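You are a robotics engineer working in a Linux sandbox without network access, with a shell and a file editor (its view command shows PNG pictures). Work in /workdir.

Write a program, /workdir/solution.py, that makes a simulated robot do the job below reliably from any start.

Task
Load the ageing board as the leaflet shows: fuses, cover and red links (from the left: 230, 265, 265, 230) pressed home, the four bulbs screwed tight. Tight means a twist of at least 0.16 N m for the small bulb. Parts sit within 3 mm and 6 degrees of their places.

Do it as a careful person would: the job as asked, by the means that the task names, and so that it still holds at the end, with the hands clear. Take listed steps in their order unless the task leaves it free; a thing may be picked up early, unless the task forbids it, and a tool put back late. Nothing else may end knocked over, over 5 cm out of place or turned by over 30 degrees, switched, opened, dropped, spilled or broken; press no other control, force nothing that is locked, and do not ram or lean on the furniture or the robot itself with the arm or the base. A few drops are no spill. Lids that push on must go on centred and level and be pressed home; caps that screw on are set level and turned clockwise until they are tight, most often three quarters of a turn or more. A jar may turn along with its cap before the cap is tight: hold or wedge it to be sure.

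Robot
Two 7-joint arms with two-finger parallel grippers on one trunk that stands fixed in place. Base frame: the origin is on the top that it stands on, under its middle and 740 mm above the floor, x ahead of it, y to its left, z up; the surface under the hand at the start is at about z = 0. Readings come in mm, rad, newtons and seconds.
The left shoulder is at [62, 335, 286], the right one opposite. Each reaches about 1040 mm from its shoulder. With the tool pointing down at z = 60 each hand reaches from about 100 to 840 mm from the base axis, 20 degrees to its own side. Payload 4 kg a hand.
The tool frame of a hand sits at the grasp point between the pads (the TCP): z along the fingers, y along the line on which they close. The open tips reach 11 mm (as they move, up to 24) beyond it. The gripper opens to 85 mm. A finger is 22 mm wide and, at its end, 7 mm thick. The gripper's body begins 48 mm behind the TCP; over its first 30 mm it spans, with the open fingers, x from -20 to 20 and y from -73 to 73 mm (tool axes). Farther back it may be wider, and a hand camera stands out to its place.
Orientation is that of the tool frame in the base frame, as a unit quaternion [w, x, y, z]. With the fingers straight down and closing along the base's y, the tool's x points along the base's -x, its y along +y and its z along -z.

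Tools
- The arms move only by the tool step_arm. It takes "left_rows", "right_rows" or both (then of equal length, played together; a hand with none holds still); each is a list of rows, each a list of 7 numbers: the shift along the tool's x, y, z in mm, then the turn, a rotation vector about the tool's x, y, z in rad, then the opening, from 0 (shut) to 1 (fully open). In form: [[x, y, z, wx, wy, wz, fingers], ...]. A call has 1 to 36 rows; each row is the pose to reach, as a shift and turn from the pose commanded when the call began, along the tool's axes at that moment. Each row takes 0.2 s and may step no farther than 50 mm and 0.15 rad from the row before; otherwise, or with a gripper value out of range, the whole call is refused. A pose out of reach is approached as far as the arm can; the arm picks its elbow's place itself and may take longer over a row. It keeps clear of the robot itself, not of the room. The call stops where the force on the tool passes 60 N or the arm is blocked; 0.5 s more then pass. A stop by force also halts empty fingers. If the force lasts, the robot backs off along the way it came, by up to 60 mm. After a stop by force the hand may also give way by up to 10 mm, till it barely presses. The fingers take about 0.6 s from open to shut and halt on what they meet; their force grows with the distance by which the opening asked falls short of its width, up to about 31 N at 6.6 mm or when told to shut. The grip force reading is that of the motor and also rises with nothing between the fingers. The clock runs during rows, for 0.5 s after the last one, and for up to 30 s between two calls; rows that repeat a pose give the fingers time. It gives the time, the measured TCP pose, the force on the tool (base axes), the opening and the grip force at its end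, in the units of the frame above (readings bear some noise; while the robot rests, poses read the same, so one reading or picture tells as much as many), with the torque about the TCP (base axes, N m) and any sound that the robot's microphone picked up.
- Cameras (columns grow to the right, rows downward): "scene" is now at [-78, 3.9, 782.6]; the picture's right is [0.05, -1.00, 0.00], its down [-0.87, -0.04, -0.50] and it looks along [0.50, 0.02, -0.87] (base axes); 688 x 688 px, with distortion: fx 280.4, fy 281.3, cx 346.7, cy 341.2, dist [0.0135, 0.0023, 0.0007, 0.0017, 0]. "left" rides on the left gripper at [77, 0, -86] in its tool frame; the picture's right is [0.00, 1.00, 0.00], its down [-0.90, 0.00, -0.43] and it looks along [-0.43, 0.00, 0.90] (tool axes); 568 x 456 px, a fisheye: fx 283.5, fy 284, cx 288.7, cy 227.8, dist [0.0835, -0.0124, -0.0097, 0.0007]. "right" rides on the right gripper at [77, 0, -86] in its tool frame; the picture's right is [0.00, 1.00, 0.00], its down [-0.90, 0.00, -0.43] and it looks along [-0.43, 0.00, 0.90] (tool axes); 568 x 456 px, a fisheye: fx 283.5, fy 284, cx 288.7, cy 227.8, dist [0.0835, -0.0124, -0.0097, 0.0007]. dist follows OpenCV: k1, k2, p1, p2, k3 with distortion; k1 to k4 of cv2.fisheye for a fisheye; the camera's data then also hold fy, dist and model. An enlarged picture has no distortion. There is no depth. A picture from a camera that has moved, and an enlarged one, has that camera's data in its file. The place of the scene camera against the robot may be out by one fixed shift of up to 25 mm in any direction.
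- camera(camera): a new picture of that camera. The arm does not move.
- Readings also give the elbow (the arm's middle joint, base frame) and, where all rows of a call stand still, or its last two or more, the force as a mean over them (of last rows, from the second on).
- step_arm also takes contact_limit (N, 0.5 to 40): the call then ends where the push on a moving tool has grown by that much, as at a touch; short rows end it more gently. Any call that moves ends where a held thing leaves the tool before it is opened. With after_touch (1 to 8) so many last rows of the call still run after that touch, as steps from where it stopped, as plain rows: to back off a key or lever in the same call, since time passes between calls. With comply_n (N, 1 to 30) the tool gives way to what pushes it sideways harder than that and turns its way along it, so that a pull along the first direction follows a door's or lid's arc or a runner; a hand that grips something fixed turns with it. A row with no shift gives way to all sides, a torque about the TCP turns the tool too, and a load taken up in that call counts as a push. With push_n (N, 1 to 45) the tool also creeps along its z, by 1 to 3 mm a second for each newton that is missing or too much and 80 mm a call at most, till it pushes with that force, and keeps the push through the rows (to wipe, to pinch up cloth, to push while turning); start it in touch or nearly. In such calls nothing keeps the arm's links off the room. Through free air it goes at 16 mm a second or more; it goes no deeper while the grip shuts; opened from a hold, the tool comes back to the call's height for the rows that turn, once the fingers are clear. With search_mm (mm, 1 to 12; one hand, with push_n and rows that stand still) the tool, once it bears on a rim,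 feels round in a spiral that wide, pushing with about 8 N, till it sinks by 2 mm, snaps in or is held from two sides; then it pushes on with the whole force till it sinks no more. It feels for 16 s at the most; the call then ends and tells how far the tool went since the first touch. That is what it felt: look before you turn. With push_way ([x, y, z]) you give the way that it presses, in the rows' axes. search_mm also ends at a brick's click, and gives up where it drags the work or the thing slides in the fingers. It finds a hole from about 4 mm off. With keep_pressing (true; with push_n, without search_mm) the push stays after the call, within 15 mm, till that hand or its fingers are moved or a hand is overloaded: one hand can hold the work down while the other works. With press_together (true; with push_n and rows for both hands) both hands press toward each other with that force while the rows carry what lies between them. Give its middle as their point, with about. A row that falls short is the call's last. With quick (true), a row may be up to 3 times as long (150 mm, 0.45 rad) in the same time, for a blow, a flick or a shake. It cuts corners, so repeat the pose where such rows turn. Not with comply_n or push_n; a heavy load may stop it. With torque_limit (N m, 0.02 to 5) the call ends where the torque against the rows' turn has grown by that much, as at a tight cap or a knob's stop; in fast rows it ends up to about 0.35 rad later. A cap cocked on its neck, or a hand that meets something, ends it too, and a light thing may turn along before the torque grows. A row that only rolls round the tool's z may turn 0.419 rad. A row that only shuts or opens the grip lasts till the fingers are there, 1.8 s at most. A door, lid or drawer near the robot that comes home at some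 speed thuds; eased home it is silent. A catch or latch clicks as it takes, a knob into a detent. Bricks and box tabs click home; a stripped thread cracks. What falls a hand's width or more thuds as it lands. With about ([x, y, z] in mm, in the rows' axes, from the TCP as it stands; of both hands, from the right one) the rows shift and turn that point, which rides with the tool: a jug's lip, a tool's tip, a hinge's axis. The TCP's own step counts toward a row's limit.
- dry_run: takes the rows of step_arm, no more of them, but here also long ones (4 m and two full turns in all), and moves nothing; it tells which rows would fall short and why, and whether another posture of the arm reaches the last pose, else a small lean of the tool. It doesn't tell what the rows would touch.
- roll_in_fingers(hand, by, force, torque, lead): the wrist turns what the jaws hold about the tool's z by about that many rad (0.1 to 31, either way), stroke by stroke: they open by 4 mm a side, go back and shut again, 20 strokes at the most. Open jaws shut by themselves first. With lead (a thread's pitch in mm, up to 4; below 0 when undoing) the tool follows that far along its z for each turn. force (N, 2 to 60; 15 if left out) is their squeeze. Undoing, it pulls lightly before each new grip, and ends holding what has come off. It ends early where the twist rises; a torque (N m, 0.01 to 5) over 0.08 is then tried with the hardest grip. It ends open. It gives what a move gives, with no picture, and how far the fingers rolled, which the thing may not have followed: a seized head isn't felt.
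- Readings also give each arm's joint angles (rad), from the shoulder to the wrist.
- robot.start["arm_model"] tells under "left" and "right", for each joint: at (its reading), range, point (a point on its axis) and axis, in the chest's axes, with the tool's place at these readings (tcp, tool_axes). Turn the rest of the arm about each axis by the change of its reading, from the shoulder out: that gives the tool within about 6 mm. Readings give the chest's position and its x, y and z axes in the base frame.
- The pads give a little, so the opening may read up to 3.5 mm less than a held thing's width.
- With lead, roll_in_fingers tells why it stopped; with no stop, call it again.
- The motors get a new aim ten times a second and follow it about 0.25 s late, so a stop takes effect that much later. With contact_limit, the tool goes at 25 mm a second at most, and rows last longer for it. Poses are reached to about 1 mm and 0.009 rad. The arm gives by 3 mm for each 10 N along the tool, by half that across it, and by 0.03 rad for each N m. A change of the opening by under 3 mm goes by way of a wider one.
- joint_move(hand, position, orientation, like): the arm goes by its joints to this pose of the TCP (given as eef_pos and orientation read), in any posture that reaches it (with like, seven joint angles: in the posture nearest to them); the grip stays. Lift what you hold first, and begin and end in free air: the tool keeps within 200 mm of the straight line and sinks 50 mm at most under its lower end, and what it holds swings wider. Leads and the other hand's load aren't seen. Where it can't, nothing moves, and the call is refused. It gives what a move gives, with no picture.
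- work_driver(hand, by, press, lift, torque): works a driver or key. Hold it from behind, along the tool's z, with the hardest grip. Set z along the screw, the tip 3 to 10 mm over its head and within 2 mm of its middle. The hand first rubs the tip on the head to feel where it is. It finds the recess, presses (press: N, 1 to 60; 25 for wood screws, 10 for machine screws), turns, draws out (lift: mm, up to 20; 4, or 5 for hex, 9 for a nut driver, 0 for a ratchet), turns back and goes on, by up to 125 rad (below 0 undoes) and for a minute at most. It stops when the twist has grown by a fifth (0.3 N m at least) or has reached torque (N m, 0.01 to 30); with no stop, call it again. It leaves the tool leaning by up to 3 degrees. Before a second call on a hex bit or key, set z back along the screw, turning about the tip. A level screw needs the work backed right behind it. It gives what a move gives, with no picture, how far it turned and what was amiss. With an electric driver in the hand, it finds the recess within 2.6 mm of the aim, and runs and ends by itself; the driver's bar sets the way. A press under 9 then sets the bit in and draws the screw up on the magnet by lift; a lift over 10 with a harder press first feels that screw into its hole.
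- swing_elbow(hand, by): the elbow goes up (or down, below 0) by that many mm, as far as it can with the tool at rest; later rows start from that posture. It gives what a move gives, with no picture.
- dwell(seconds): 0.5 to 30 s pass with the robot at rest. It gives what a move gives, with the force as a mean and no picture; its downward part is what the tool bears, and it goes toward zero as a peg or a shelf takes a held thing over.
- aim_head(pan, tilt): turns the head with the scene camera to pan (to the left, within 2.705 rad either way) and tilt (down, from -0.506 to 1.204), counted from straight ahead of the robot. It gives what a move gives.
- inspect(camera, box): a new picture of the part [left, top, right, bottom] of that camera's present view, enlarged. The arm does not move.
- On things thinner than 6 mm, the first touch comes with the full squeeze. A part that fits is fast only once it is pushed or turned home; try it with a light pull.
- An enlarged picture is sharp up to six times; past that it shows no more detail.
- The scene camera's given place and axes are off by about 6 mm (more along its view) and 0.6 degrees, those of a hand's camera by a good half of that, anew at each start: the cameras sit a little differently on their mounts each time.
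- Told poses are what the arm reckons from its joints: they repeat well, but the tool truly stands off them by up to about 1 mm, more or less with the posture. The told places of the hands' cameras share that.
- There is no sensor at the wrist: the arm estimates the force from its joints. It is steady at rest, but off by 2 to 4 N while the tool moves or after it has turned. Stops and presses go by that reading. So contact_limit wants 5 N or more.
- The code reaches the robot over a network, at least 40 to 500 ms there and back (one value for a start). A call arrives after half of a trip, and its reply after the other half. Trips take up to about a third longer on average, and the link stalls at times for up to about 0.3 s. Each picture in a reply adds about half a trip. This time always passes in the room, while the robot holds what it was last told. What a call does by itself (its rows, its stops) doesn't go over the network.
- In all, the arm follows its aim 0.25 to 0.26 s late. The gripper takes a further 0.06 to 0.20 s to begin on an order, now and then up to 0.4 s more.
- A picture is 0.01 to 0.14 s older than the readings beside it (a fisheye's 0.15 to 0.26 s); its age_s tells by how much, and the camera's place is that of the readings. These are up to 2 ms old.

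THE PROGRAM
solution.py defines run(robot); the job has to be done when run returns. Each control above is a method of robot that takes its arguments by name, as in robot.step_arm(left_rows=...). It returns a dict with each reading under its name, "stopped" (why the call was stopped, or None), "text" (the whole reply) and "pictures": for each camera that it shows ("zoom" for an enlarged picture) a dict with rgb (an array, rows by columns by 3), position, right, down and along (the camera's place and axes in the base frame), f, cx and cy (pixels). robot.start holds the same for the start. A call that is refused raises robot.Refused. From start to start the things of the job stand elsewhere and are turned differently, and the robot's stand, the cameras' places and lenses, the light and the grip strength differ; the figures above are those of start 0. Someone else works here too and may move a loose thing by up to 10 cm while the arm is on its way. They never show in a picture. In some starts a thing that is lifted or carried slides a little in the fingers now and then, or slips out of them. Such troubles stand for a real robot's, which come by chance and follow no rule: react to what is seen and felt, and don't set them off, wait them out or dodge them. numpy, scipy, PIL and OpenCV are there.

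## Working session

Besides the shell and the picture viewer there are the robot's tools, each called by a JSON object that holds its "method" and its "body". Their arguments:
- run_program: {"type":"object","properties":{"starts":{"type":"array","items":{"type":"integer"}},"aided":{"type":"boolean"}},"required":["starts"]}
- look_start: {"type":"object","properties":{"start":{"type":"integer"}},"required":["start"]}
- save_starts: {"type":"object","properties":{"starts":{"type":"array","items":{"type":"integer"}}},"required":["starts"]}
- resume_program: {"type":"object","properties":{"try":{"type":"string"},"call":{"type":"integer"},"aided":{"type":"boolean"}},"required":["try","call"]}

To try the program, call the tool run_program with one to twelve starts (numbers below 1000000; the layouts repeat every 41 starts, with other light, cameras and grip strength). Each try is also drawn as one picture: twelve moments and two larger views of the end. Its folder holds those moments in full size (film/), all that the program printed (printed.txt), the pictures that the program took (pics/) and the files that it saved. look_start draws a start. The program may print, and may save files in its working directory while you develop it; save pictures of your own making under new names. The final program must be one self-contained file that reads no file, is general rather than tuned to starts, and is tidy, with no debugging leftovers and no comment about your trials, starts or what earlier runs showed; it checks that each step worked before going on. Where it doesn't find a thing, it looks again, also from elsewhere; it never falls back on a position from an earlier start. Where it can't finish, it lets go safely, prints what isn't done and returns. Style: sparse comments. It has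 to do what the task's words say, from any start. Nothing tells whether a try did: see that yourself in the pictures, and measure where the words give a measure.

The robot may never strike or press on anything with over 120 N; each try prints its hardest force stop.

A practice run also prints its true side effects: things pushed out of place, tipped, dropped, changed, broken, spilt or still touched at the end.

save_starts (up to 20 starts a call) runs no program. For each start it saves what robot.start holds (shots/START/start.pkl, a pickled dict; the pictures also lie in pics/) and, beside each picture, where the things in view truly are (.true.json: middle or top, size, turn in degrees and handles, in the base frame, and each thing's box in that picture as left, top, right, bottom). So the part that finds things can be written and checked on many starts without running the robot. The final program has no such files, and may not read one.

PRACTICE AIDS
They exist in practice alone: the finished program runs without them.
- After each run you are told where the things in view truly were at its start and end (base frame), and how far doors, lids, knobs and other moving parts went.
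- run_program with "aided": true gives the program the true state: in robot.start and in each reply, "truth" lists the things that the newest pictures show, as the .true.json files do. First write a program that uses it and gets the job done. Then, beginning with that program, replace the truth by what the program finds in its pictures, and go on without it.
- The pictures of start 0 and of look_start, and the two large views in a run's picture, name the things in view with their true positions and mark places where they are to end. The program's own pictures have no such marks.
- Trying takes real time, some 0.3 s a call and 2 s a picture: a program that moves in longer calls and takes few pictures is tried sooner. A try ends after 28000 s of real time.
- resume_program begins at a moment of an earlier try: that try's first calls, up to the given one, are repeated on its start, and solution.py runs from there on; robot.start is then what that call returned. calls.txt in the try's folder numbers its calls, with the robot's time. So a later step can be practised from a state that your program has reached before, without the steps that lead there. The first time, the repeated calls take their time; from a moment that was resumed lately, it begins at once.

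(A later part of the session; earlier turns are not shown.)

```bash
cd /workdir && wc -l src/*.py && cat src/a_core.py src/b_models.py src/c_view.py
```

```text
  189 src/a_core.py
  123 src/b_models.py
   78 src/c_view.py
  216 src/d_fit.py
  262 src/e_parts.py
  281 src/f_arm.py
  206 src/g_bench.py
  148 src/h_plan.py
  342 src/i_job.py
 1845 total
"""Loads the ageing board: fuses, cover, links, bulbs.

Lengths are in mm and poses are 4 x 4 matrices in the base frame. Parts are found by fitting
their outlines in several pictures; grips and paths are chosen against a model of the bench.
"""
import collections
import contextlib
import functools
import itertools
import time

import cv2
import numpy as np
from scipy.spatial.transform import Rotation

X, Y, Z = np.eye(3)
DEG = np.pi / 180


class Setback(Exception):
    """A step did not work; the part is looked for and tried again."""


# ---------------------------------------------------------------- geometry

def norm(v):
    return np.linalg.norm(v, axis=-1)


def unit(v):
    v = np.asarray(v, float)
    return v / np.maximum(norm(v), 1e-9)[..., None]


def dot(a, b):
    return (a * b).sum(-1)


def wrap(angle):
    return (angle + np.pi) % (2 * np.pi) - np.pi


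def ramp(x, low, high):
    return np.clip((x - low) / (high - low), 0, 1)


def barred(condition):
    return np.where(condition, np.inf, 0)


def heading(angle):
    return np.stack([np.cos(angle), np.sin(angle), np.zeros_like(angle)], -1)


def frame(axes, origin=(0, 0, 0)):
    origin = np.asarray(origin, float)
    T = np.zeros(np.broadcast_shapes(axes.shape[:-2], origin.shape[:-1]) + (4, 4))
    T[..., :3, :3], T[..., :3, 3], T[..., 3, 3] = axes, origin, 1
    return T


def shift(by):
    return frame(np.eye(3), by)


def above(T, height):
    return shift(height * Z) @ T


def turn(axis, angle=1.0):
    v = np.asarray(axis, float) * np.asarray(angle, float)[..., None]
    return frame(Rotation.from_rotvec(v.reshape(-1, 3)).as_matrix().reshape(v.shape + (3,)))


def turn_of(T):
    return Rotation.from_matrix(T[..., :3, :3]).as_rotvec()


def swing(a, b):
    """The smallest turn that takes direction a to direction b."""
    return turn(unit(np.cross(a, b) + 1e-8 * X), np.arccos(np.clip(dot(a, b), -1, 1)))


def pos(T):
    return T[..., :3, 3]


def inv(T):
    back = np.swapaxes(T[..., :3, :3], -1, -2)
    return frame(back, -(back @ T[..., :3, 3:])[..., 0])


def rotate(T, vectors):
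    return vectors @ np.swapaxes(T[..., :3, :3], -1, -2)


def apply(T, points):
    points = np.asarray(points, float)
    return rotate(T, points) + (pos(T) if points.ndim == 1 else pos(T)[..., None, :])


def twist(v):
    return shift(v[:3]) @ turn(v[3:])


DOWN = turn(Y, np.pi)


# A solid is a row: its pose, three half sizes and a radius that rounds it about its z.

def solid(T, half, radius=0):
    return np.r_[T.ravel(), half, radius]


def box(x0, x1, y0, y1, z0, z1):
    low, high = np.array([x0, y0, z0]), np.array([x1, y1, z1])
    return solid(shift((low + high) / 2), abs(high - low) / 2)


def post(x, y, radius, z0, z1):
    return solid(shift([x, y, (z0 + z1) / 2]), [0, 0, abs(z1 - z0) / 2], radius)


def rod(a, b, radius):
    return solid(shift((a + b) / 2) @ swing(Z, unit(b - a)), [0, 0, norm(b - a) / 2 + radius], radius)


def placed(T, solids):
    solids = np.array(solids).reshape(-1, 20)
    solids[:, :16] = (T @ solids[:, :16].reshape(-1, 4, 4)).reshape(-1, 16)
    return solids


def distance(points, solids, far=60.0):
    """Signed distance from points to the nearest solid, cut off at far."""
    flat = np.ascontiguousarray(np.reshape(points, (-1, 3)).T, np.float32)
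    best = np.full(flat.shape[1], far, np.float32)
    if not best.size:
        return best.reshape(np.shape(points)[:-1])
    low, high = flat.min(1), flat.max(1)
    for row in solids:
        T, half, radius = row[:16].reshape(4, 4), row[16:19], row[19]
        span = abs(T[:3, :3]) @ (half + [radius, radius, 0]) + far
        if (pos(T) - span > high).any() or (pos(T) + span < low).any():
            continue
        near = np.flatnonzero((abs(flat - np.float32(pos(T))[:, None]) < np.float32(span)[:, None]).all(0))
        q = abs(T[:3, :3].T @ (flat[:, near] - T[:3, 3:])) - half[:, None]
        side = np.hypot(*np.maximum(q[:2], 0)) + np.minimum(q[:2].max(0), 0) - radius
        d = np.hypot(np.maximum(side, 0), np.maximum(q[2], 0)) + np.minimum(np.maximum(side, q[2]), 0)
        best[near] = np.minimum(best[near], d)
    return best.reshape(np.shape(points)[:-1])


def hidden(points, eye, solids, skip=2.5):
    """Which points have a solid between them and the eye."""
    ray = eye - points
    length = norm(ray)
    ray = ray / length[:, None]
    blocked = np.zeros(len(points), bool)
    for row in solids:
        T, half, radius = row[:16].reshape(4, 4), row[16:19], row[19]
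        start, way = (points - pos(T)) @ T[:3, :3], ray @ T[:3, :3] + 1e-9
        edge = np.sign(way) * (half + [radius, radius, 0])
        enter, leave = ((-edge - start) / way).max(1), ((edge - start) / way).min(1)
        if radius:
            a, b = dot(way[:, :2], way[:, :2]), dot(way[:, :2], start[:, :2])
            root = np.sqrt(np.maximum(b * b - a * (dot(start[:, :2], start[:, :2]) - radius ** 2), 0))
            enter, leave = np.maximum(enter, (-b - root) / a), np.minimum(leave, (-b + root) / a)
        blocked |= np.maximum(enter, skip) < np.minimum(leave, length - 30)
    return blocked


def skin(solids, step):
    """Points on the surface of solids, about step apart."""
    points = []
    for row in solids:
        T, half, radius = row[:16].reshape(4, 4), row[16:19], row[19]
        ticks = [np.linspace(-h, h, int(np.ceil(2 * h / step)) + 1) for h in half]
        if radius:
            ring = radius * heading(np.linspace(0, 2 * np.pi, max(12, int(6.3 * radius / step)), endpoint=False))
            own = (ring + ticks[2][:, None, None] * Z).reshape(-1, 3)
            own = np.vstack([own, half[2] * Z, -half[2] * Z])
        else:
            own = np.stack(np.meshgrid(*ticks), -1).reshape(-1, 3)
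            own = own[(abs(own) > half - 1e-6).any(1)]
        points.append(apply(T, own))
    return np.vstack(points)


# ---------------------------------------------------------------- shapes

# Colour weights that are higher inside an edge than outside it; PALE takes any contrast.
RED, YELLOW, LIGHT, PALE = np.array([[1, -.5, -.5], [1, 1, -2], [.6, .2, .2], [0, 0, 0]])


def edge(points, along, out, tone, faces, radius=0):
    """Edge samples; they show where just one of the two faces looks at the camera."""
    columns = np.broadcast_arrays(points, along, out, tone, faces[0], faces[1], np.full(3, radius))
    return np.stack(columns, -2).reshape(-1, 7, 3).astype(float)


def line(a, b, count):
    a, b = np.array(a, float), np.array(b, float)
    return a + (np.arange(count)[:, None] + 0.5) / count * (b - a), unit(b - a)


def compass(count):
    return heading(np.arange(count) * 2 * np.pi / count)


def disc(x, y, z, radius, tone, count=16):
    out = compass(count)
    return edge([x, y, z] + radius * out, np.cross(Z, out), out, tone, (Z, 0 * Z))


def panel(corners, tone, step):
    corners = np.array(corners, float)
    face = unit(np.cross(corners[1] - corners[0], corners[2] - corners[1]))
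    sides = [line(a, b, int(norm(b - a) / step) + 2) for a, b in zip(corners, np.roll(corners, -1, 0))]
    return np.vstack([edge(p, t, np.cross(t, face), tone, (face, 0 * Z)) for p, t in sides])


def block_outline(middle, half, radius, tone, step):
    half, axes, edges = np.array(half) - radius, np.eye(3), []
    for k, s, t in itertools.product(range(3), (-1, 1), (-1, 1)):
        a, b = s * axes[k - 1], t * axes[k - 2]
        points, along = line((a + b - axes[k]) * half, (a + b + axes[k]) * half, int(2 * half[k] / step) + 1)
        edges.append(edge(points + middle, along, a + b, tone, (a, b), radius))
    return np.vstack(edges)


def lathe_outline(profile, tone, step, count=24):
    """Outline of a convex body turned about z, from (radius, z) pairs going upward."""
    out, profile = compass(count), np.array(profile, float)
    rings = [r * out + z * Z for r, z in profile]
    slopes = unit(np.diff(profile, axis=0))
    faces = [dz * out - dr * Z for dr, dz in slopes]
    edges = [edge(ring, np.cross(Z, out), a + b, tone, (a, b)) for ring, a, b in zip(rings[1:], faces, faces[1:])]
    for k, face in enumerate(faces):
        if slopes[k, 1] > 0.3:
            sides = [rotate(turn(Z, s * np.pi / count), face) for s in (-1, 1)]
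            n = int(norm(profile[k + 1] - profile[k]) / step) + 1
            points = rings[k] + ((np.arange(n) + 0.5) / n)[:, None, None] * (rings[k + 1] - rings[k])
            edges.append(edge(points, unit(rings[k + 1] - rings[k]), face, tone, sides))
    return np.vstack(edges)


def fuse_outline():
    out = compass(14)
    arcs = [edge(4.95 * out + 3 * s * Z, np.cross(Z, out), s * Z, RED, (out, 0 * Z)) for s in (-1, 1)]
    sides = [lathe_outline([(4.95, low), (4.95, high)], tone, 2.5)
             for low, high, tone in ((-18, -3.5, PALE), (-2.5, 2.5, RED), (3.5, 18, PALE))]
    return np.vstack(arcs + sides)


# The rig's frame: on the bench under the middle of the fuse strip, y along it toward channel 1.
CHANNELS = (120, 40, -40, -120)
VOLTS = (230, 265, 265, 230)
BAR_X, SOCKET_X = -58, 62
CUPS = [(-5 + a, 280 + b) for a in (-42, 42) for b in (-40, 40)]
BOARD, STRIP = box(-88, 98, -170, 170, 0, 31.7), box(-15, 15, -149, 149, 32, 36.6)
BAR, TRAY, PLATE = box(-66, -50, -147, 147, 32, 47), box(-90, 100, -348, -212, 0, 6), box(-68, 58, 219, 341, 0, 6)
BENCH = box(-360, 440, -2000, 490, -50, 0)
RIG = [BENCH, BOARD, STRIP, BAR, TRAY, PLATE, box(-12, 12, -192, 192, 0, 2), box(98, 124, -129, -117, 0, 20),
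       *[post(0, y, 4.5, 0, 4.5) for y in (-184, 184)],
       *[post(SOCKET_X, y, r, 30, z) for y in CHANNELS for r, z in ((20, 62), (23, 37))],
       *[box(x - 1.3, x + 1.3, y + d - 3.5, y + d + 3.5, 35, 51.6) for y in CHANNELS for d in (-14.5, 14.5) for x in (-7, 7)],
       *[box(-4, 4, y + d - 1, y + d + 1, 35, 47) for y in CHANNELS for d in (-21, 21)],
       *[box(x - 8, x + 8, -329, -231, 6, 21) for x in (-70, -20)],
       *[box(x + a, x + b, y - 3, y + 3, 6, z) for x in (33, 77) for y in (-330, -302, -258, -230)
         for a, b, z in ((-8.5, -5.7, 17.5), (-5.7, 5.7, 15), (5.7, 8.5, 17.5))],
       *[post(x, y, 19.5, 0, 31) for x, y in CUPS]]
SIDE_WALL = box(-1500, 600, -1500, -1345, 0, 1500)
SURROUNDS = [SIDE_WALL, box(440, 600, -2000, 2000, 0, 1500), box(160, 325, -1300, -420, 0, 100), post(300, -878, 135, 60, 400),
             solid(shift([375, -750, 265]) @ turn(Y, 18.4 * DEG), [22, 415, 165]), box(300, 420, -420, -365, 0, 130),
             box(-250, 440, 640, 2000, 0, 150)]
RIG_OUTLINE = np.vstack([
    *[disc(BAR_X, y + d, 47, 2.15, -LIGHT, 8) for y in CHANNELS for d in (-19, 0, 19)],
    *[disc(x, y + d, 21, 2.3, -LIGHT, 8) for x in (-70, -20) for y in (-312, -248) for d in (-9.5, 9.5)],
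    *[disc(SOCKET_X, y, 62.2, 15.6, (YELLOW - LIGHT) / 2, 20) for y in CHANNELS],
    *[block_outline(pos(s[:16].reshape(4, 4)), s[16:19], r, tone, 20)
      for s, r, tone in ((BOARD, 1.5, LIGHT), (STRIP, 0.5, -LIGHT), (BAR, 0, -LIGHT), (TRAY, 0.5, LIGHT))]])

LEAFLET = [solid(shift([-21, 0, 132]) @ turn(Y, 29.6 * DEG), [4, 213, 155]), box(-60, 98, -213, 213, 0, 60),
           box(0, 98, -213, 213, 0, 170)]
LEAFLET_OUTLINE = panel([(-96, 210, 1), (-96, -210, 1), (54, -210, 264), (54, 210, 264)], LIGHT, 45)

MAST = [post(0, 0, 54, 0, 100), box(-80, 77, -28, 28, 92, 126), rod(100 * Z, 760 * Z - 110 * X, 28)]


def tip_reach(gap):
    """How far the fingertips reach beyond the TCP at an opening."""
    return np.sqrt(57.5 ** 2 - (gap / 2 - 5.5) ** 2) - 33.4


def pads(gap):
    tip, y = tip_reach(gap), gap / 2
    return [box(-11, 11, s * y, s * (y + 7), tip - 38, tip) for s in (-1, 1)]


def knuckles(gap):
    tip, y = tip_reach(gap), gap / 2
    steps = ((8, 7, 13, 10, 38), (14, 4, 21, 34, 58))
    return [box(-x, x, s * (y + y0), s * (y + y1), tip - z1, tip - z0) for s in (-1, 1) for x, y0, y1, z0, z1 in steps]


HAND = [box(-20, 20, -72, 72, -95, -46), post(0, 0, 42, -150, -74), box(-58, 97, -18, 18, -125, -68),
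        box(30, 78, -48, 48, -200, -145), post(0, 0, 50, -360, -150)]
HAND_BALLS = [(0, 0, -335, 54), (0, 0, -255, 50), (0, 0, -185, 52), (0, 0, -105, 44), (84, 0, -84, 20), (-44, 0, -84, 20),
              (0, -56, -62, 22), (0, 56, -62, 22), (54, -24, -170, 28), (54, 24, -170, 28)]


# ---------------------------------------------------------------- pictures

def told_pose(picture):
    u, _, v = np.linalg.svd(np.array([picture["right"], picture["down"], picture["along"]]).T)
    return frame(u @ v, picture["position"])


class View:
    """A picture with the pose of its camera and the solids of the robot that may hide things."""

    def __init__(self, picture, pose, screens, blue=1, tool=None):
        self.picture, self.pose, self.screens, self.blue, self.tool = picture, pose, screens, blue, tool
        self.focal = np.array([picture["f"], picture.get("fy", picture["f"])])
        self.middle = np.array([picture["cx"], picture["cy"]])
        self.size = np.array(picture["rgb"].shape[1::-1])
        self.rgb = cv2.GaussianBlur(picture["rgb"] * np.float32([1, 1, blue]), (0, 0), 0.8)
        self.tints = {}

    @property
    def eye(self):
        return pos(self.pose)

    def project(self, points):
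        q = (points - self.eye) @ self.pose[:3, :3]
        xy = q[..., :2] / np.maximum(q[..., 2:], 1e-3)
        model, k = self.picture.get("model"), self.picture.get("dist")
        if model == "fisheye":
            r = np.maximum(norm(xy), 1e-9)
            t = np.minimum(np.arctan(r), 1.35)
            xy = xy * (t * np.polyval([k[3], k[2], k[1], k[0], 1], t * t) / r)[..., None]
        elif model:
            rr = dot(xy, xy)[..., None]
            skew = np.array([k[3], k[2]])
            xy = xy * (np.polyval([k[4], k[1], k[0], 1], np.minimum(rr, 4)) + 2 * dot(xy, skew)[..., None]) + rr * skew
        return xy * self.focal + self.middle

    def ray(self, pixels):
        xy = ((np.reshape(pixels, (-1, 1, 2)) - self.middle) / self.focal).astype(float)
        model, k = self.picture.get("model"), np.array(self.picture.get("dist", 0), float)
        if model == "fisheye":
            xy = cv2.fisheye.undistortPoints(xy, np.eye(3), k)
        elif model:
            xy = cv2.undistortPoints(xy, np.eye(3), k)
        rays = unit(rotate(self.pose, np.c_[xy[:, 0], np.ones(len(xy))]))
        return rays.reshape(np.shape(pixels)[:-1] + (3,))

    def at_height(self, pixels, z):
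        ray = self.ray(pixels)
        return self.eye + ray * ((z - self.eye[2]) / np.minimum(ray[..., 2], -1e-3))[..., None]

    def frames(self, points):
        uv = self.project(points)
        inside = ((uv > 2) & (uv < self.size - 3)).all(-1)
        return inside & (dot(unit(points - self.eye), self.pose[:3, 2]) > 0.53)

    def sees(self, points, solids):
        seen = self.frames(points)
        seen[seen] = ~hidden(points[seen], self.eye, [*solids, *self.screens])
        return seen

    def grain(self, point):
        """Size of a pixel at a point, in mm."""
        across = unit(np.cross(point - self.eye, self.pose[:3, 1]))
        return 1 / max(norm(self.project(point + across) - self.project(point)), 1e-3)

    def tinted(self, test):
        if test not in self.tints:
            self.tints[test] = np.float32(test(self.rgb))
        return self.tints[test]

    def colours(self, points, layer=None):
        layer = self.rgb if layer is None else layer
        uv = np.clip(self.project(points), -9, 9999).astype(np.float32).reshape(-1, 2)
        padded = np.resize(uv, (len(uv) // 512 + 1, 512, 2))
        found = cv2.remap(layer, padded, None, cv2.INTER_LINEAR, borderMode=cv2.BORDER_REPLICATE)
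        return found.reshape(-1, *layer.shape[2:])[:len(uv)].reshape(np.shape(points)[:-1] + layer.shape[2:])
```

```bash
cd /workdir && cat src/d_fit.py src/e_parts.py
```

```text
def redness(c):
    other = np.maximum(c[..., 1], c[..., 2])
    return ramp((c[..., 0] - other) / (c[..., 0] + other + 10), 0.08, 0.22) * (1 - yellowness(c))


def yellowness(c):
    return ramp((c[..., 1] - c[..., 2]) / (c[..., 0] + 20), 0.15, 0.3) * (c[..., 0] > c[..., 1])


def goldenness(c):
    return ramp((c[..., 1] - c[..., 2]) / (c[..., 0] + 20), 0.25, 0.35) * (c[..., 0] > c[..., 1])


def tawniness(c):
    """Yellow, also as it looks through the cover's walls."""
    return ramp((c[..., 0] - c[..., 2]) / (c[..., 0] + 20), 0.15, 0.24) * ramp((c[..., 1] - c[..., 2]) / (c[..., 0] + 20), 0.08, 0.14)


def paleness(c):
    return ramp(c.min(-1) / (c.max(-1) + 1), 0.66, 0.78) * ramp(c.min(-1), 35, 60)


def warmth(c):
    return (c[..., 0] - c[..., 2]) / (c.mean(-1) + 10)


def creaminess(picture):
    soft = cv2.GaussianBlur(picture, (0, 0), 1.2)
    cream = ramp(abs(warmth(soft) - 0.095), 0.07, 0.045)
    return paleness(soft) * np.maximum(cream, ramp(soft[..., 0], 245, 252))


def white_balance(views, rig):
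    """The gain of blue with which the board and the tray show their own greys."""
    greys = [([[-30, y, 32] for y in range(-150, 151, 10)], -0.06), ([[5, y, 6] for y in range(-335, -220, 8)], -0.01)]
    casts = []
    for view, (points, grey) in itertools.product(views, greys):
        points = apply(rig, points)
        colours = view.colours(points[view.sees(points, placed(rig, RIG))]) / [1, 1, view.blue]
        casts.extend(warmth(colours[colours.max(1) < 245]) - grey)
    return np.exp(1.07 * np.median([0, *casts]))


def rise(inner, outer, tone):
    return np.where(tone.any(-1) & (tone != RED).any(-1), dot(inner - outer, tone), norm(inner - outer))


def contrast(inner, outer, tone):
    """How clearly two colours make an edge of a tone, from 0 to 1."""
    clear = np.sqrt(ramp(rise(inner, outer, tone) / (inner.mean(-1) + outer.mean(-1) + 30), 0.02, 0.25))
    return np.where((tone == RED).all(-1), clear * ramp(redness(inner) - redness(outer), 0, 0.7), clear)


def outline(edges, poses, eye):
    """The edge samples that show from an eye: pose index, point, tangent, outward normal and tone."""
    sight = unit(apply(inv(poses), eye)[:, None] - edges[:, 0])
    painted = 0.25 * ~edges[:, 5].any(1)
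    index, sample = np.nonzero((dot(sight, edges[:, 4]) > painted) != (dot(sight, edges[:, 5]) > 0))
    point, along, out, tone, _, _, radius = edges[sample].transpose(1, 0, 2)
    normal = unit(np.cross(along, sight[index, sample]))
    normal *= np.sign(dot(normal, out))[:, None]
    turned = np.stack([point + radius * normal, along, normal], 1) @ poses[index, :3, :3].transpose(0, 2, 1)
    return index, turned[:, 0] + pos(poses)[index], turned[:, 1], turned[:, 2], tone


def likeness(edges, poses, views, width):
    """For each pose, how well the pictures show that outline, from 0 to 1."""
    total = np.zeros(len(poses))
    for view, first in itertools.product(views, range(0, len(poses), 1000)):
        some = poses[first:first + 1000]
        index, point, _, normal, tone = outline(edges, some, view.eye)
        normal *= max(width, 2 * view.grain(pos(some[0])))
        inner, outer = view.colours(point - normal), view.colours(point + normal)
        kind = np.select([(tone == t).all(1) for t in (YELLOW, PALE)], [tawniness(inner), paleness(inner)], 1)
        score = kind * contrast(inner, outer, tone)
        total[first:first + 1000] += np.bincount(index, score, len(some)) / (np.bincount(index, None, len(some)) + 1e-9)
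    return total / max(len(views), 1)


def match(edges, pose, view, reach, solids):
    """Finds edges near an outline. Gives model points, the planes through the camera on which they
    were seen, and a weight that is 0 where no edge was found."""
    _, point, along, normal, tone = outline(edges, pose[None], view.eye)
    seen = view.sees(point + normal, solids)
    if not seen.any():
        return np.zeros((0, 3)), np.zeros((0, 3)), np.zeros(0)
    point, along, normal, tone = point[seen], along[seen], normal[seen], tone[seen]
    grain = view.grain(point.mean(0))
    reach = max(reach, 2.5 * grain)
    offsets, step = np.linspace(-reach, reach, 25, retstep=True)
    spots, pixel = point[:, None] + offsets[:, None] * normal[:, None], max(step, 0.8 * grain) * normal[:, None]
    slope = rise(view.colours(spots - pixel), view.colours(spots + pixel), tone[:, None])
    inner, outer = view.colours(spots - 2 * pixel), view.colours(spots + 3 * pixel)
    sharp = slope > 0.3 * rise(inner, outer, tone[:, None])
    peak = (slope[:, 1:-1] >= slope[:, :-2]) & (slope[:, 1:-1] > slope[:, 2:])
    merit = peak * (sharp * contrast(inner, outer, tone[:, None]))[:, 1:-1]
    k, rows = (merit * (1 - 0.5 * (offsets[1:-1] / reach) ** 2)).argmax(1), np.arange(len(point))
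    a, b, c = (slope[rows, k + d] for d in range(3))
    offset = offsets[k + 1] + step * np.clip((a - c) / np.minimum(2 * (a - 2 * b + c), -1e-9), -0.5, 0.5)
    plane = unit(np.cross(along, point + offset[:, None] * normal - view.eye))
    return apply(inv(pose), point), plane @ view.pose[:3, :3], np.minimum(2 * merit[rows, k], 1)


def misfit(matches, poses):
    """How far matched points lie off their planes, for poses in each camera's frame."""
    return np.concatenate([dot(apply(pose, points), planes) for (points, planes, _), pose in zip(matches, poses)])


def adjust(errors, weight, noise, spread, start):
    """Robust least squares; spread is each unknown's expected size, 0 where it is fixed."""
    spread = np.array(spread, float)
    free = np.flatnonzero(spread)
    now, steps = errors(start), np.diag(spread)[free]
    slopes = np.stack([(errors(start + 1e-4 * s) - now) * 1e4 for s in steps], 1)
    change = np.zeros(len(free))
    for slack in (8, 5, 3, 2, 1.5, 1, 1):
        w = weight / noise ** 2 / (1 + ((now + slopes @ change) / (slack * noise)) ** 2) ** 1.5
        change = np.linalg.solve(slopes.T * w @ slopes + np.eye(len(free)), -slopes.T @ (w * now) - start[free] / spread[free])
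    return start + change @ steps


def fit(edges, guess, views, reaches, spread, solids, axes=None):
    """Moves a pose till its outline lies on the pictures' edges, free along and about the given axes as far
    as spread says; of several cameras each may be a little off. Gives the pose and, per view, the share
    of the outline that agrees."""
    def moved(v):
        return pivot @ twist(v[:6]) @ inv(pivot) @ guess

    def as_seen(v):
        return shift((rays @ v[6:].reshape(-1, 3, 1))[..., 0]) @ moved(v)

    def errors(v):
        return misfit(matches, inv(np.array([view.pose for view in views])) @ as_seen(v))

    pivot = frame(np.eye(3) if axes is None else axes[:3, :3], pos(guess))
    rays = np.array([swing(Z, unit(view.eye - pos(guess)))[:3, :3] for view in views])
    spread = np.r_[spread, np.tile([0.7, 0.7, 3], len(views)) * (len(views) > 1)]
    change = np.zeros(len(spread))
    for reach in reaches:
        matches = [match(edges, pose, view, reach, solids) for view, pose in zip(views, as_seen(change))]
        grains = [view.grain(apply(guess, m[0].mean(0))) if len(m[0]) else 1 for view, m in zip(views, matches)]
        counts = [len(m[0]) for m in matches]
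        noise, weight = np.repeat(0.15 + 0.5 * np.array(grains), counts), np.concatenate([m[2] for m in matches])
        change = adjust(errors, weight, noise, spread, change)
    agree = (abs(errors(change)) < 2 * noise) * (weight > 0)
    return moved(change), np.array([a.mean() if len(a) > 7 else np.nan for a in np.split(agree, np.cumsum(counts)[:-1])])


def rig_guesses(view, screens, step=6, cells=145):
    """Poses at which a plan of the rig correlates with the picture, the likeliest first."""
    around, ticks = view.at_height(view.middle, 0), step * np.arange(-cells, cells + 1)
    ground = around + np.stack(np.meshgrid(ticks, ticks, 38, indexing="ij"), -1).reshape(-1, 3)
    colours = view.colours(ground)
    red, green, _ = colours.T
    mat = 0.5 * ramp((green - red) / (green + red + 10), 0.1, 0.2)
    plan = np.float32([ramp(red, 0, np.percentile(red, 90)), mat, yellowness(colours)]).T
    plan[~view.sees(ground, screens)] = 0.4, 0.15, 0
    plan = cv2.GaussianBlur(plan.reshape(len(ticks), -1, 3), (0, 0), 1)
    points = np.mgrid[-130:141:step, -385:221:step, 38:39][..., 0].transpose(1, 2, 0)
    rims, bores = ([post(SOCKET_X, y, radius, 0, 61) for y in CHANNELS] for radius in (21, 13))
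    layers = [([TRAY], 5, 0.7), ([BOARD], 1, 0.5), ([BOARD], 29, 0.6), ([STRIP, BAR], 34, 0.2), ([BAR], 45, 0.2),
              (rims, 38, 1), (rims, 60, 1), (bores, 60, 0.4)]
    guesses = []
    for yaw in range(-180, 180, 4):
        pose, pattern = shift(around) @ turn(Z, yaw * DEG), np.full((*points.shape[:2], 3), (0.25, 0.5, 0), np.float32)
        eye = apply(inv(pose), view.eye)
        for solids, z, shade in layers:
            pattern[distance(points + (z - 38) * eye / eye[2], solids, 1) < 0] = shade, 0, solids is bores
        turned = cv2.warpAffine(plan, cv2.getRotationMatrix2D((cells, cells), -yaw, 1), plan.shape[:2])
        scores = cv2.matchTemplate(turned, cv2.GaussianBlur(pattern, (0, 0), 1), cv2.TM_CCOEFF_NORMED)
        for _ in range(5):
            _, score, _, (j, i) = cv2.minMaxLoc(scores)
            cv2.circle(scores, (j, i), 10, -1, -1)
            offset = [ticks[i], ticks[j], 38] - points[0, 0]
            guesses.append((score + 0.1 * np.cos(yaw * DEG) - norm(offset) / 5000, pose @ shift(offset)))
    poses = [pose for _, pose in sorted(guesses, key=lambda guess: -guess[0])]
    return [pose for k, pose in enumerate(poses[:120]) if all(norm(pos(pose) - pos(other)) > 25 for other in poses[:k])]


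def find_leaflet(view, rig, solids):
    x, y, yaw = np.mgrid[150:420:12, -400:400:16, -30:31:4].reshape(3, -1)
    poses = rig @ shift(np.c_[x, y, 0 * x]) @ turn(Z, yaw * DEG)
    guess = poses[likeness(LEAFLET_OUTLINE, poses, [view], 10).argmax()]
    return fit(LEAFLET_OUTLINE, guess, [view], (16, 10, 6), (20, 20, 0, 0, 0, 0.1), solids)


def level(T):
    return shift(pos(T) * [1, 1, 0]) @ turn(Z, np.arctan2(T[1, 0], T[0, 0]))


def sight_rig(view, guess, screens):
    """The rig's pose as one picture shows it, and the share of its outline that agrees."""
    pivot = level(frame(guess[:3, :3], view.at_height(view.size / 2, 40)))
    for span, step, lift, yaw in ((42, 6, 12, 0.03), (6, 2, 5, 0.015), (2, 1, 2, 0.006)):
        x, y, z, a = np.mgrid[-span:span + 1:step, -span:span + 1:step, -2:3, -1:2].reshape(4, -1)
        toward = unit(view.eye - pos(pivot))
        poses = shift(np.c_[x, y, 0 * x] + np.outer(z * lift, toward)) @ pivot @ turn(Z, a * yaw) @ inv(pivot) @ guess
        guess = poses[likeness(RIG_OUTLINE[::3], poses, [view], 0.6 * step).argmax()]
    solids = [*screens, *placed(guess, RIG)]
    rig, agree = fit(RIG_OUTLINE, guess, [view], (4, 3, 2, 1.5), (10, 10, 10, 0.015, 0.015, 0.05), solids)
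    return rig, np.nan_to_num(agree[0])


def align(arm, views, rigs):
    """The level pose of the rig and the camera's mounting error that explain all views."""
    matches = [match(RIG_OUTLINE, rig, view, 1.5, placed(rig, RIG)) for view, rig in zip(views, rigs)]
    weight, change = np.concatenate([m[2] for m in matches]), np.zeros(12)

    def errors(v):
        return misfit(matches, [inv(arm.camera(view.tool, v[6:])) @ level(rigs[0]) @ twist(v[:6]) for view in views])

    for noise in (3, 0.6, 0.3):
        change = adjust(errors, weight, noise, [20, 20, 0, 0, 0, 0.1, 4, 4, 4, 0.01, 0.01, 0.01], change)
    return level(rigs[0]) @ twist(change[:6]), change[6:]


# ---------------------------------------------------------------- parts

def turns(axis, degrees):
    return turn(axis, np.array(degrees) * DEG)


def pairs(A, B):
    return (A[:, None] @ B).reshape(-1, 4, 4)


def both_ways(*values):
    return sorted({sign * value for value in values for sign in (-1, 1)})


# A face is where pads can bear: a frame with y along the closing line, the width, and half sizes along x and z.
Face = collections.namedtuple("Face", "pose width half")
# A grip's tool is the tool's pose in the frame of the held part; its aim is that pose before the fingers shut.
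GRIP = np.dtype([("tool", float, (4, 4)), ("aim", float, (4, 4)), ("width", float), ("cost", float)])


def grips_at(face, tools, aims, cost):
    """Grips from tool poses in a face's frame. They cost more the less of it either pad covers."""
    spread = np.mgrid[-1:1:2j, -1:1:13j, -1:1:7j].reshape(3, -1).T[:, [1, 0, 2]] * [face.half[0], face.width / 2, face.half[1]]
    x, _, z = apply(inv(aims), spread).T
    covered = (ramp(11 - abs(x), 0, 2) * ramp(tip_reach(face.width) - z, 1, 4)).reshape(2, -1, len(aims)).mean(1).min(0)
    covered /= covered.max()
    found = np.recarray(len(tools), GRIP)
    found.tool, found.aim = face.pose @ tools, face.pose @ aims
    found.width, found.cost = face.width, cost + abs(x.mean(0)) / 12 + 4 * (1 - covered) ** 3 + barred(covered < 0.13)
    return found


def neat_grips(face, pitches, offsets, depths, cost=0):
    """Grips with the face's middle offset from the middle of the pads and at a depth from their tips."""
    way, pitch, offset, depth = np.array([*itertools.product((0, 180), both_ways(*pitches), both_ways(*offsets), depths)]).T
    tools = turns(Z, way) @ DOWN @ turns(Y, pitch) @ shift(np.c_[offset, 0 * way, depth - tip_reach(face.width)])
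    return grips_at(face, tools, tools, cost)


def rough_grips(face, twins, pose, draws):
    """Grips of all sorts for a part at a pose, also such as push and turn it as they shut.
    Each is made from a row of ten numbers between -1 and 1."""
    roll, way, u, v, lean, offset, depth = draws.T[:7]
    side, skew, tilt = 2.5 * draws.T[7:10] ** 3
    twin, own = twins[np.int32((roll + 1) * 0.499 * len(twins))], turns(Z, 180 * (way > 0)) @ DOWN
    up, tips = (pose @ twin @ face.pose @ own)[:, 2], shift(tip_reach(face.width) * Z)
    tools = (own @ shift(np.c_[u * face.half[0], 0 * u, v * face.half[1]])
             @ turn(Y, np.arctan2(-up[:, 0], -up[:, 2]) + 1.25 * lean)
             @ shift(np.c_[9 * offset, 0 * u, 4 + 2.5 * depth]) @ inv(tips))
    askew = turn((pose @ twin @ face.pose @ tools)[:, 2, :3], 12 * DEG * skew) @ turns(X, 7 * tilt)
    aims = tools @ tips @ shift(np.outer(2.5 * side, Y)) @ askew @ inv(tips)
    found = grips_at(face, tools, aims, 1 + 0.3 * (side ** 2 + skew ** 2 + tilt ** 2))
    found.aim = twin @ found.aim
    return found


def joined(*sets):
    return np.concatenate(sets).view(np.recarray)


# A part's frame is at the middle of its coloured piece, with the rig's axes once the part is seated.
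# rests: how it may lie on the bench; steady: those of them in which it stays when put down;
# holders: where it can be parked upright; twins: turns that leave it the same; entry, lodge and brought: heights
# over its seat at which it meets the board, at which it is let go, and down to which the fingers need room.

class Fuse:
    name, colour, girth, entry, lodge, brought = "fuse", staticmethod(redness), (1.5, 4.6), 11, 6, 11
    outline = np.concatenate([rotate(turn(X, 90 * DEG), fuse_outline()[:, :3]), fuse_outline()[:, 3:4],
                              rotate(turn(X, 90 * DEG), fuse_outline()[:, 4:])], 1)
    solids = [solid(turn(X, 90 * DEG), [0, 0, 19], 5.15)]
    core = skin([box(-1.5, 1.5, -0.3, 0.3, 3.6, 4.4)], 1)
    rests = shift(5.2 * Z) @ turns(X, [0])
    steady, holders = [0], []
    twins = turns(Y, both_ways(0, 7, 15, 25, 35, 45))
    faces = Face(turns(Z, 0), 38, (3.5, 3.5)), Face(turns(Z, 90), 10.3, (19, 0))
    grips = joined(neat_grips(faces[0], [0], (0, 3, 6, 9), (3.9, 3, 2, 1)),
                   neat_grips(faces[1], (0, 10, 20, 30, 40, 55), (0, 4, 7), (4.2, 3.3, 2.4), 0.5))
    seats = [[0, y, 46] for y in CHANNELS]


class Cover:
    name, colour, girth, entry, lodge, brought = "cover", staticmethod(tawniness), (3.6, 11), 21, 0, 0
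    outline = block_outline([0, 0, 0], [5, 22, 7], 2.3, YELLOW, 3)
    solids = [box(-5, 5, -22, 22, -7, 7), box(-19, 19, -153, 153, -33, -7)]
    core = skin([box(-2, 2, -18, 18, -3, 4)], 4)
    rests = np.array([shift(33 * Z), shift(19 * Z) @ turns(Y, 90), shift(8 * Z) @ turns(Y, 137)])
    steady, holders = [0, 1, 2], []
    twins = turns(Z, [0])
    faces = (Face(turns(Z, 90), 10, (20, 5)), Face(turns(Z, 0), 44, (3, 5)),
             *(Face(shift(-z * Z) @ turns(Y, roll) @ turns(Z, 90), width, half) for z, roll, width, half in
               ((20, 0, 38, (30, 11)), (20, 34, 46, (30, 3)), (20, -34, 46, (30, 3)), (13, 90, 40, (14, 4)))))
    grips = joined(neat_grips(faces[0], (0, 10, 20, 30, 40), (0, 4, 7), (5, 3.5, 2)),
                   neat_grips(faces[1], (0, 15, 30, 45, 60), (0, 4, 7), (5, 3.5, 2), 1))
    seats = [[0, 0, 65]]


class Link:
    name, colour, girth, entry, lodge, brought = "link", staticmethod(redness), (4.2, 17), 14, 0, 0
    outline = block_outline([0, 0, 0], [6.5, 15, 12], 1.8, RED, 3)
    solids = [box(-6.5, 6.5, -15, 15, -12, 12), post(0, -9.5, 2, -26, -12), post(0, 9.5, 2, -26, -12)]
    core = skin([box(-4, 4, -12, 12, -9, 9)], 4)
    rests = np.array([shift(26 * Z), shift(6.5 * Z) @ turn(Y, 90 * DEG), shift(15 * Z) @ turn(X, 90 * DEG)])
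    steady, holders = [1, 2], [[x, y, 33] for x in (-70, -20) for y in (-312, -248)]
    twins = turns(Z, [0])
    faces = (Face(turns(Z, 90), 13, (13, 10)), Face(turns(Z, 0), 30, (5, 10)),
             Face(shift(-7 * Z) @ turns(X, 90) @ turns(Y, 90), 38, (9.5, 1)), Face(shift(-19 * Z), 23, (0, 6)))
    grips = joined(neat_grips(faces[0], (0, 10, 20, *range(30, 61, 5)), (0, 6, 12, 16), (9, 5, 1, -3)),
                   neat_grips(faces[1], (0, 15, *range(30, 61, 5)), (0, 4, 7, 10), (7, 5, 3, 0, -4), 0.5))
    seats = [[BAR_X, y + {230: 9.5, 265: -9.5}[volts], 59] for y, volts in zip(CHANNELS, VOLTS)]


class Bulb:
    name, colour, girth, entry, lodge, brought = "bulb", staticmethod(creaminess), (9, 30), 25, 8.5, 8.5
    outline = np.vstack([lathe_outline([(15, -35), (22.5, -14), (22.5, 14), (21.3, 18.5), (18, 22), (12, 23.8), (0, 24)], PALE, 5),
                         lathe_outline([(13, -52), (13, -37)], PALE, 5)])
    solids = [post(0, 0, *size) for size in ((22.5, -15, 20), (19, -26, 24), (16, -34, -26), (13.3, -55, -34), (6, -61, -55))]
    core = skin([post(0, 0, 17, 8, 16), post(0, 0, 9, 8, 19)], 4)
    rests = np.array([shift(61 * Z), shift(22.5 * Z) @ turns(Y, -90), shift(50 * Z) @ turns(Y, -40)])
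    steady, holders = [0, 1], []
    twins = turns(Z, range(0, 180, 15))
    faces = Face(turns(Z, 0), 45, (0, 14)), Face(shift(-44 * Z), 26.4, (0, 8))
    grips = joined(neat_grips(faces[0], [0], [0], (13, 6)), neat_grips(faces[0], (15, 30, 45, 60), (0, 7), (13, 7, 2), 0.5))
    seats = [[SOCKET_X, y, 99.5] for y in CHANNELS]


KINDS = Fuse, Cover, Link, Bulb
COVER_BODY = block_outline([0, 0, -20], [19, 153, 13], 0, PALE, 12)


def figure(kind):
    """A kind's outline along with its fainter edges."""
    return np.vstack([kind.outline, COVER_BODY]) if kind is Cover else kind.outline


class Part:
    def __init__(self, kind, pose, agree=1.0, sure=False):
        self.kind, self.pose, self.agree, self.sure = kind, pose, agree, sure

    @property
    def solids(self):
        return placed(self.pose, self.kind.solids)


def spots(kind, view):
    """Middles of patches that have a kind's colour and about its width."""
    depth = cv2.distanceTransform(np.uint8(view.tinted(kind.colour) > 0.5), cv2.DIST_L2, 5)
    for _ in range(120):
        _, radius, _, peak = cv2.minMaxLoc(depth)
        if radius < 1.3:
            break
        ridge = np.argwhere(cv2.floodFill(np.uint8(depth > 0.7 * radius), None, peak, 2, flags=8)[1] == 2)[:, ::-1]
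        for pixel in [peak, *ridge[::len(ridge) // 20 + 1].tolist()]:
            cv2.circle(depth, pixel, int(1.2 * radius + 1), 0, -1)
        if kind.girth[0] < radius * view.grain(view.at_height(ridge.mean(0), pos(kind.rests)[:, 2].mean())) < kind.girth[1]:
            yield ridge.mean(0)


def search(kind, views, view, pixel, solids):
    """Poses near a pixel's ray that look like the kind: one bred from each of its ways of resting."""
    random, trust, size = np.random.default_rng(0), 1 if len(views) > 1 else 0.3, np.mean(kind.girth)
    for rest, free in [(kind.rests[0], 0), *[(rest, trust) for rest in kind.rests]]:
        floors = np.array([0, 6, 12, 20, 32, 38, 46, 58, 64])
        middles = view.at_height(pixel, floors + rest[2, 3])
        floors = floors[(distance(middles, solids) > kind.girth[0]) & ~hidden(middles, view.eye, solids)]
        poses = pairs(shift(np.outer([*floors[:2 * len(views)], 0], Z)), turns(Z, range(0, 360, 10))) @ rest
        middles = apply(poses, kind.core.mean(0))
        poses = shift(view.at_height(pixel, middles[:, 2]) - middles) @ poses
        for scale in (1, 1, 0.7, 0.5, 0.3, 0.15):
            scores = likeness(figure(kind), poses, views, 0.6 + 0.15 * size * scale)
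            if scores.max() < 0.6 - 0.35 * scale:
                break
            poses = np.resize(poses[np.argsort(-scores)[:int(20 * scale)]], (300, 4, 4))
            change = random.normal(size=(300, 6)) * [1, 1, trust, free, free, 1] * scale * np.linspace(0, 1, 300)[:, None]
            poses = frame((turn(0.3 * change[:, 3:]) @ poses)[:, :3, :3], pos(poses) + (1 + 0.25 * size) * change[:, :3])
        else:
            yield poses[0]


def measure(kind, guess, views, solids):
    """Fits a part to its views: in one of its ways of resting where that suits them."""
    trust = 1 if len(views) > 1 else 0.3
    pose = fit(figure(kind), guess, views, (3, 2, 1.2), [3, 3, 3 * trust, 0.1 * trust, 0.1 * trust, 0.1], solids)[0]
    if kind is Link:
        pose = max((pose, pose @ turn(Y, np.pi)), key=lambda way: pins_shown(way, views, solids))
    if kind is Fuse:
        pose = pose @ turn(Y, np.arctan2(pose[2, 0], pose[2, 2]))
    if kind is Bulb:
        pose = pose @ turn(Z, np.arctan2(pose[2, 1], pose[2, 0]))
    free = rested(kind, pose, views, solids, trust)
    rest = max(pairs(kind.rests[:2 if kind is Bulb else 3], turns(Z, (0, 180))), key=lambda rest: dot(rest[2, :3], pose[2, :3]))
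    if dot(rest[2, :3], pose[2, :3]) < np.cos(25 * DEG):
        return free
    pose = frame((swing(rotate(pose, rest[2, :3]), Z) @ pose)[:3, :3], pos(pose))
    pose = fit(figure(kind), pose, views, (3, 2, 1.2), [3, 3, 3 * trust, 0, 0, 0.1], solids)[0]
    flat = rested(kind, pose, views, solids, trust)
    favour = balanced(flat, solids) * (0.1 if kind is Fuse else 0.04)
    return flat if flat.agree + favour > free.agree or angle_between(pose, free.pose) < 3 * DEG else free


def balanced(part, solids):
    """Whether a part is borne on all sides of its middle."""
    points = skin(part.solids, 4)
    borne = points[distance(points, solids) < 2] - pos(part.pose)
    return (borne @ compass(8).T).max(0, initial=-9).min() > -3


def rested(kind, pose, views, solids, trust):
    """The part set down on what is under it, rated by how well it then suits the pictures and the solids."""
    points = skin(placed(pose, kind.solids), 4)
    gaps = distance(points, solids)
    under = gaps[distance(points + 0.1 * Z, solids) > gaps + 0.08].min(initial=9)
    if abs(under) < 3.5:
        sight = sum(unit(view.eye - pos(pose)) for view in views)
        pose = shift(-under * sight / sight[2]) @ pose
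    pose, agree = fit(kind.outline, pose, views, (1.5, 1.2), [1, 1, 0, 0, 0, 0.03], solids)
    points = skin(placed(pose, kind.solids), 4)
    sunk = -distance(skin(placed(pose, kind.solids[0]), 4), solids).min()
    fault = max(trust * distance(points, solids).min(), -trust * points[:, 2].min(), np.sqrt(trust) * sunk)
    agree = agree * ramp(np.array([filling(kind, pose, view, solids) for view in views]), 0.45, 0.85)
    if kind is Cover:
        body = np.nan_to_num(fit(COVER_BODY, pose, views, (2, 1.2), [1, 1, 1, 0.01, 0.01, 0.01], solids)[1])
        share = 0.65 * np.nanmax([0.5, *(filling(kind, pose, view, solids, goldenness) for view in views)])
        agree = ramp(agree, 0.2, 0.5) * (share * agree + (1 - share) * ramp(body, 0.3, 0.85))
    shown = agree[np.isfinite(agree)]
    return Part(kind, pose, shown.sum() / max(len(shown), 1) - 0.4 * ramp(fault, 2, 7), len(shown) > 1)


def filling(kind, pose, view, solids, colour=None):
    """The share of a part's middle that has its colour; not a number where most of it is hidden."""
    core = apply(pose, kind.core)
    seen = view.sees(core, solids)
    return view.colours(core[seen], view.tinted(colour or kind.colour)).mean() if seen.mean() > 0.4 else np.nan


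def pins_shown(pose, views, solids):
    """Evidence that a link's pins are where a pose puts them."""
    pins = apply(pose, [[0, y, z] for y in (-9.5, 9.5) for z in range(-24, -13)])
    shown = np.mean([yellowness(view.colours(pins)) for view in views])
    return shown + 0.6 * pose[2, 2] ** 3 + 0.3 * min(distance(skin(placed(pose, Link.solids[1:]), 6), solids).min() + 2, 0)


def detect(views, solids, wanted):
    """The parts that views of one place show, where wanted says so."""
    parts = []
    for kind, view in itertools.product((Link, Fuse, Cover, Bulb), views):
        for pixel in spots(kind, view):
            point = view.at_height(pixel, pos(kind.rests)[:, 2].mean())
            taken = [s for part in parts for s in part.solids]
            if (not wanted(kind, view, point) or not view.sees(view.at_height(pixel[None], 65), solids)[0]
                    or hidden(view.at_height(pixel[None], 0), view.eye, [part.solids[0] for part in parts])[0]):
                continue
            best = None
            for guess in search(kind, views, view, pixel, solids):
                part = measure(kind, guess, views, solids + taken)
                if part.agree > (best.agree + 0.04 if best else 0.6):
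                    best = part
                    if part.agree > 0.94:
                        break
            parts += [best] if best else []
    return parts
```

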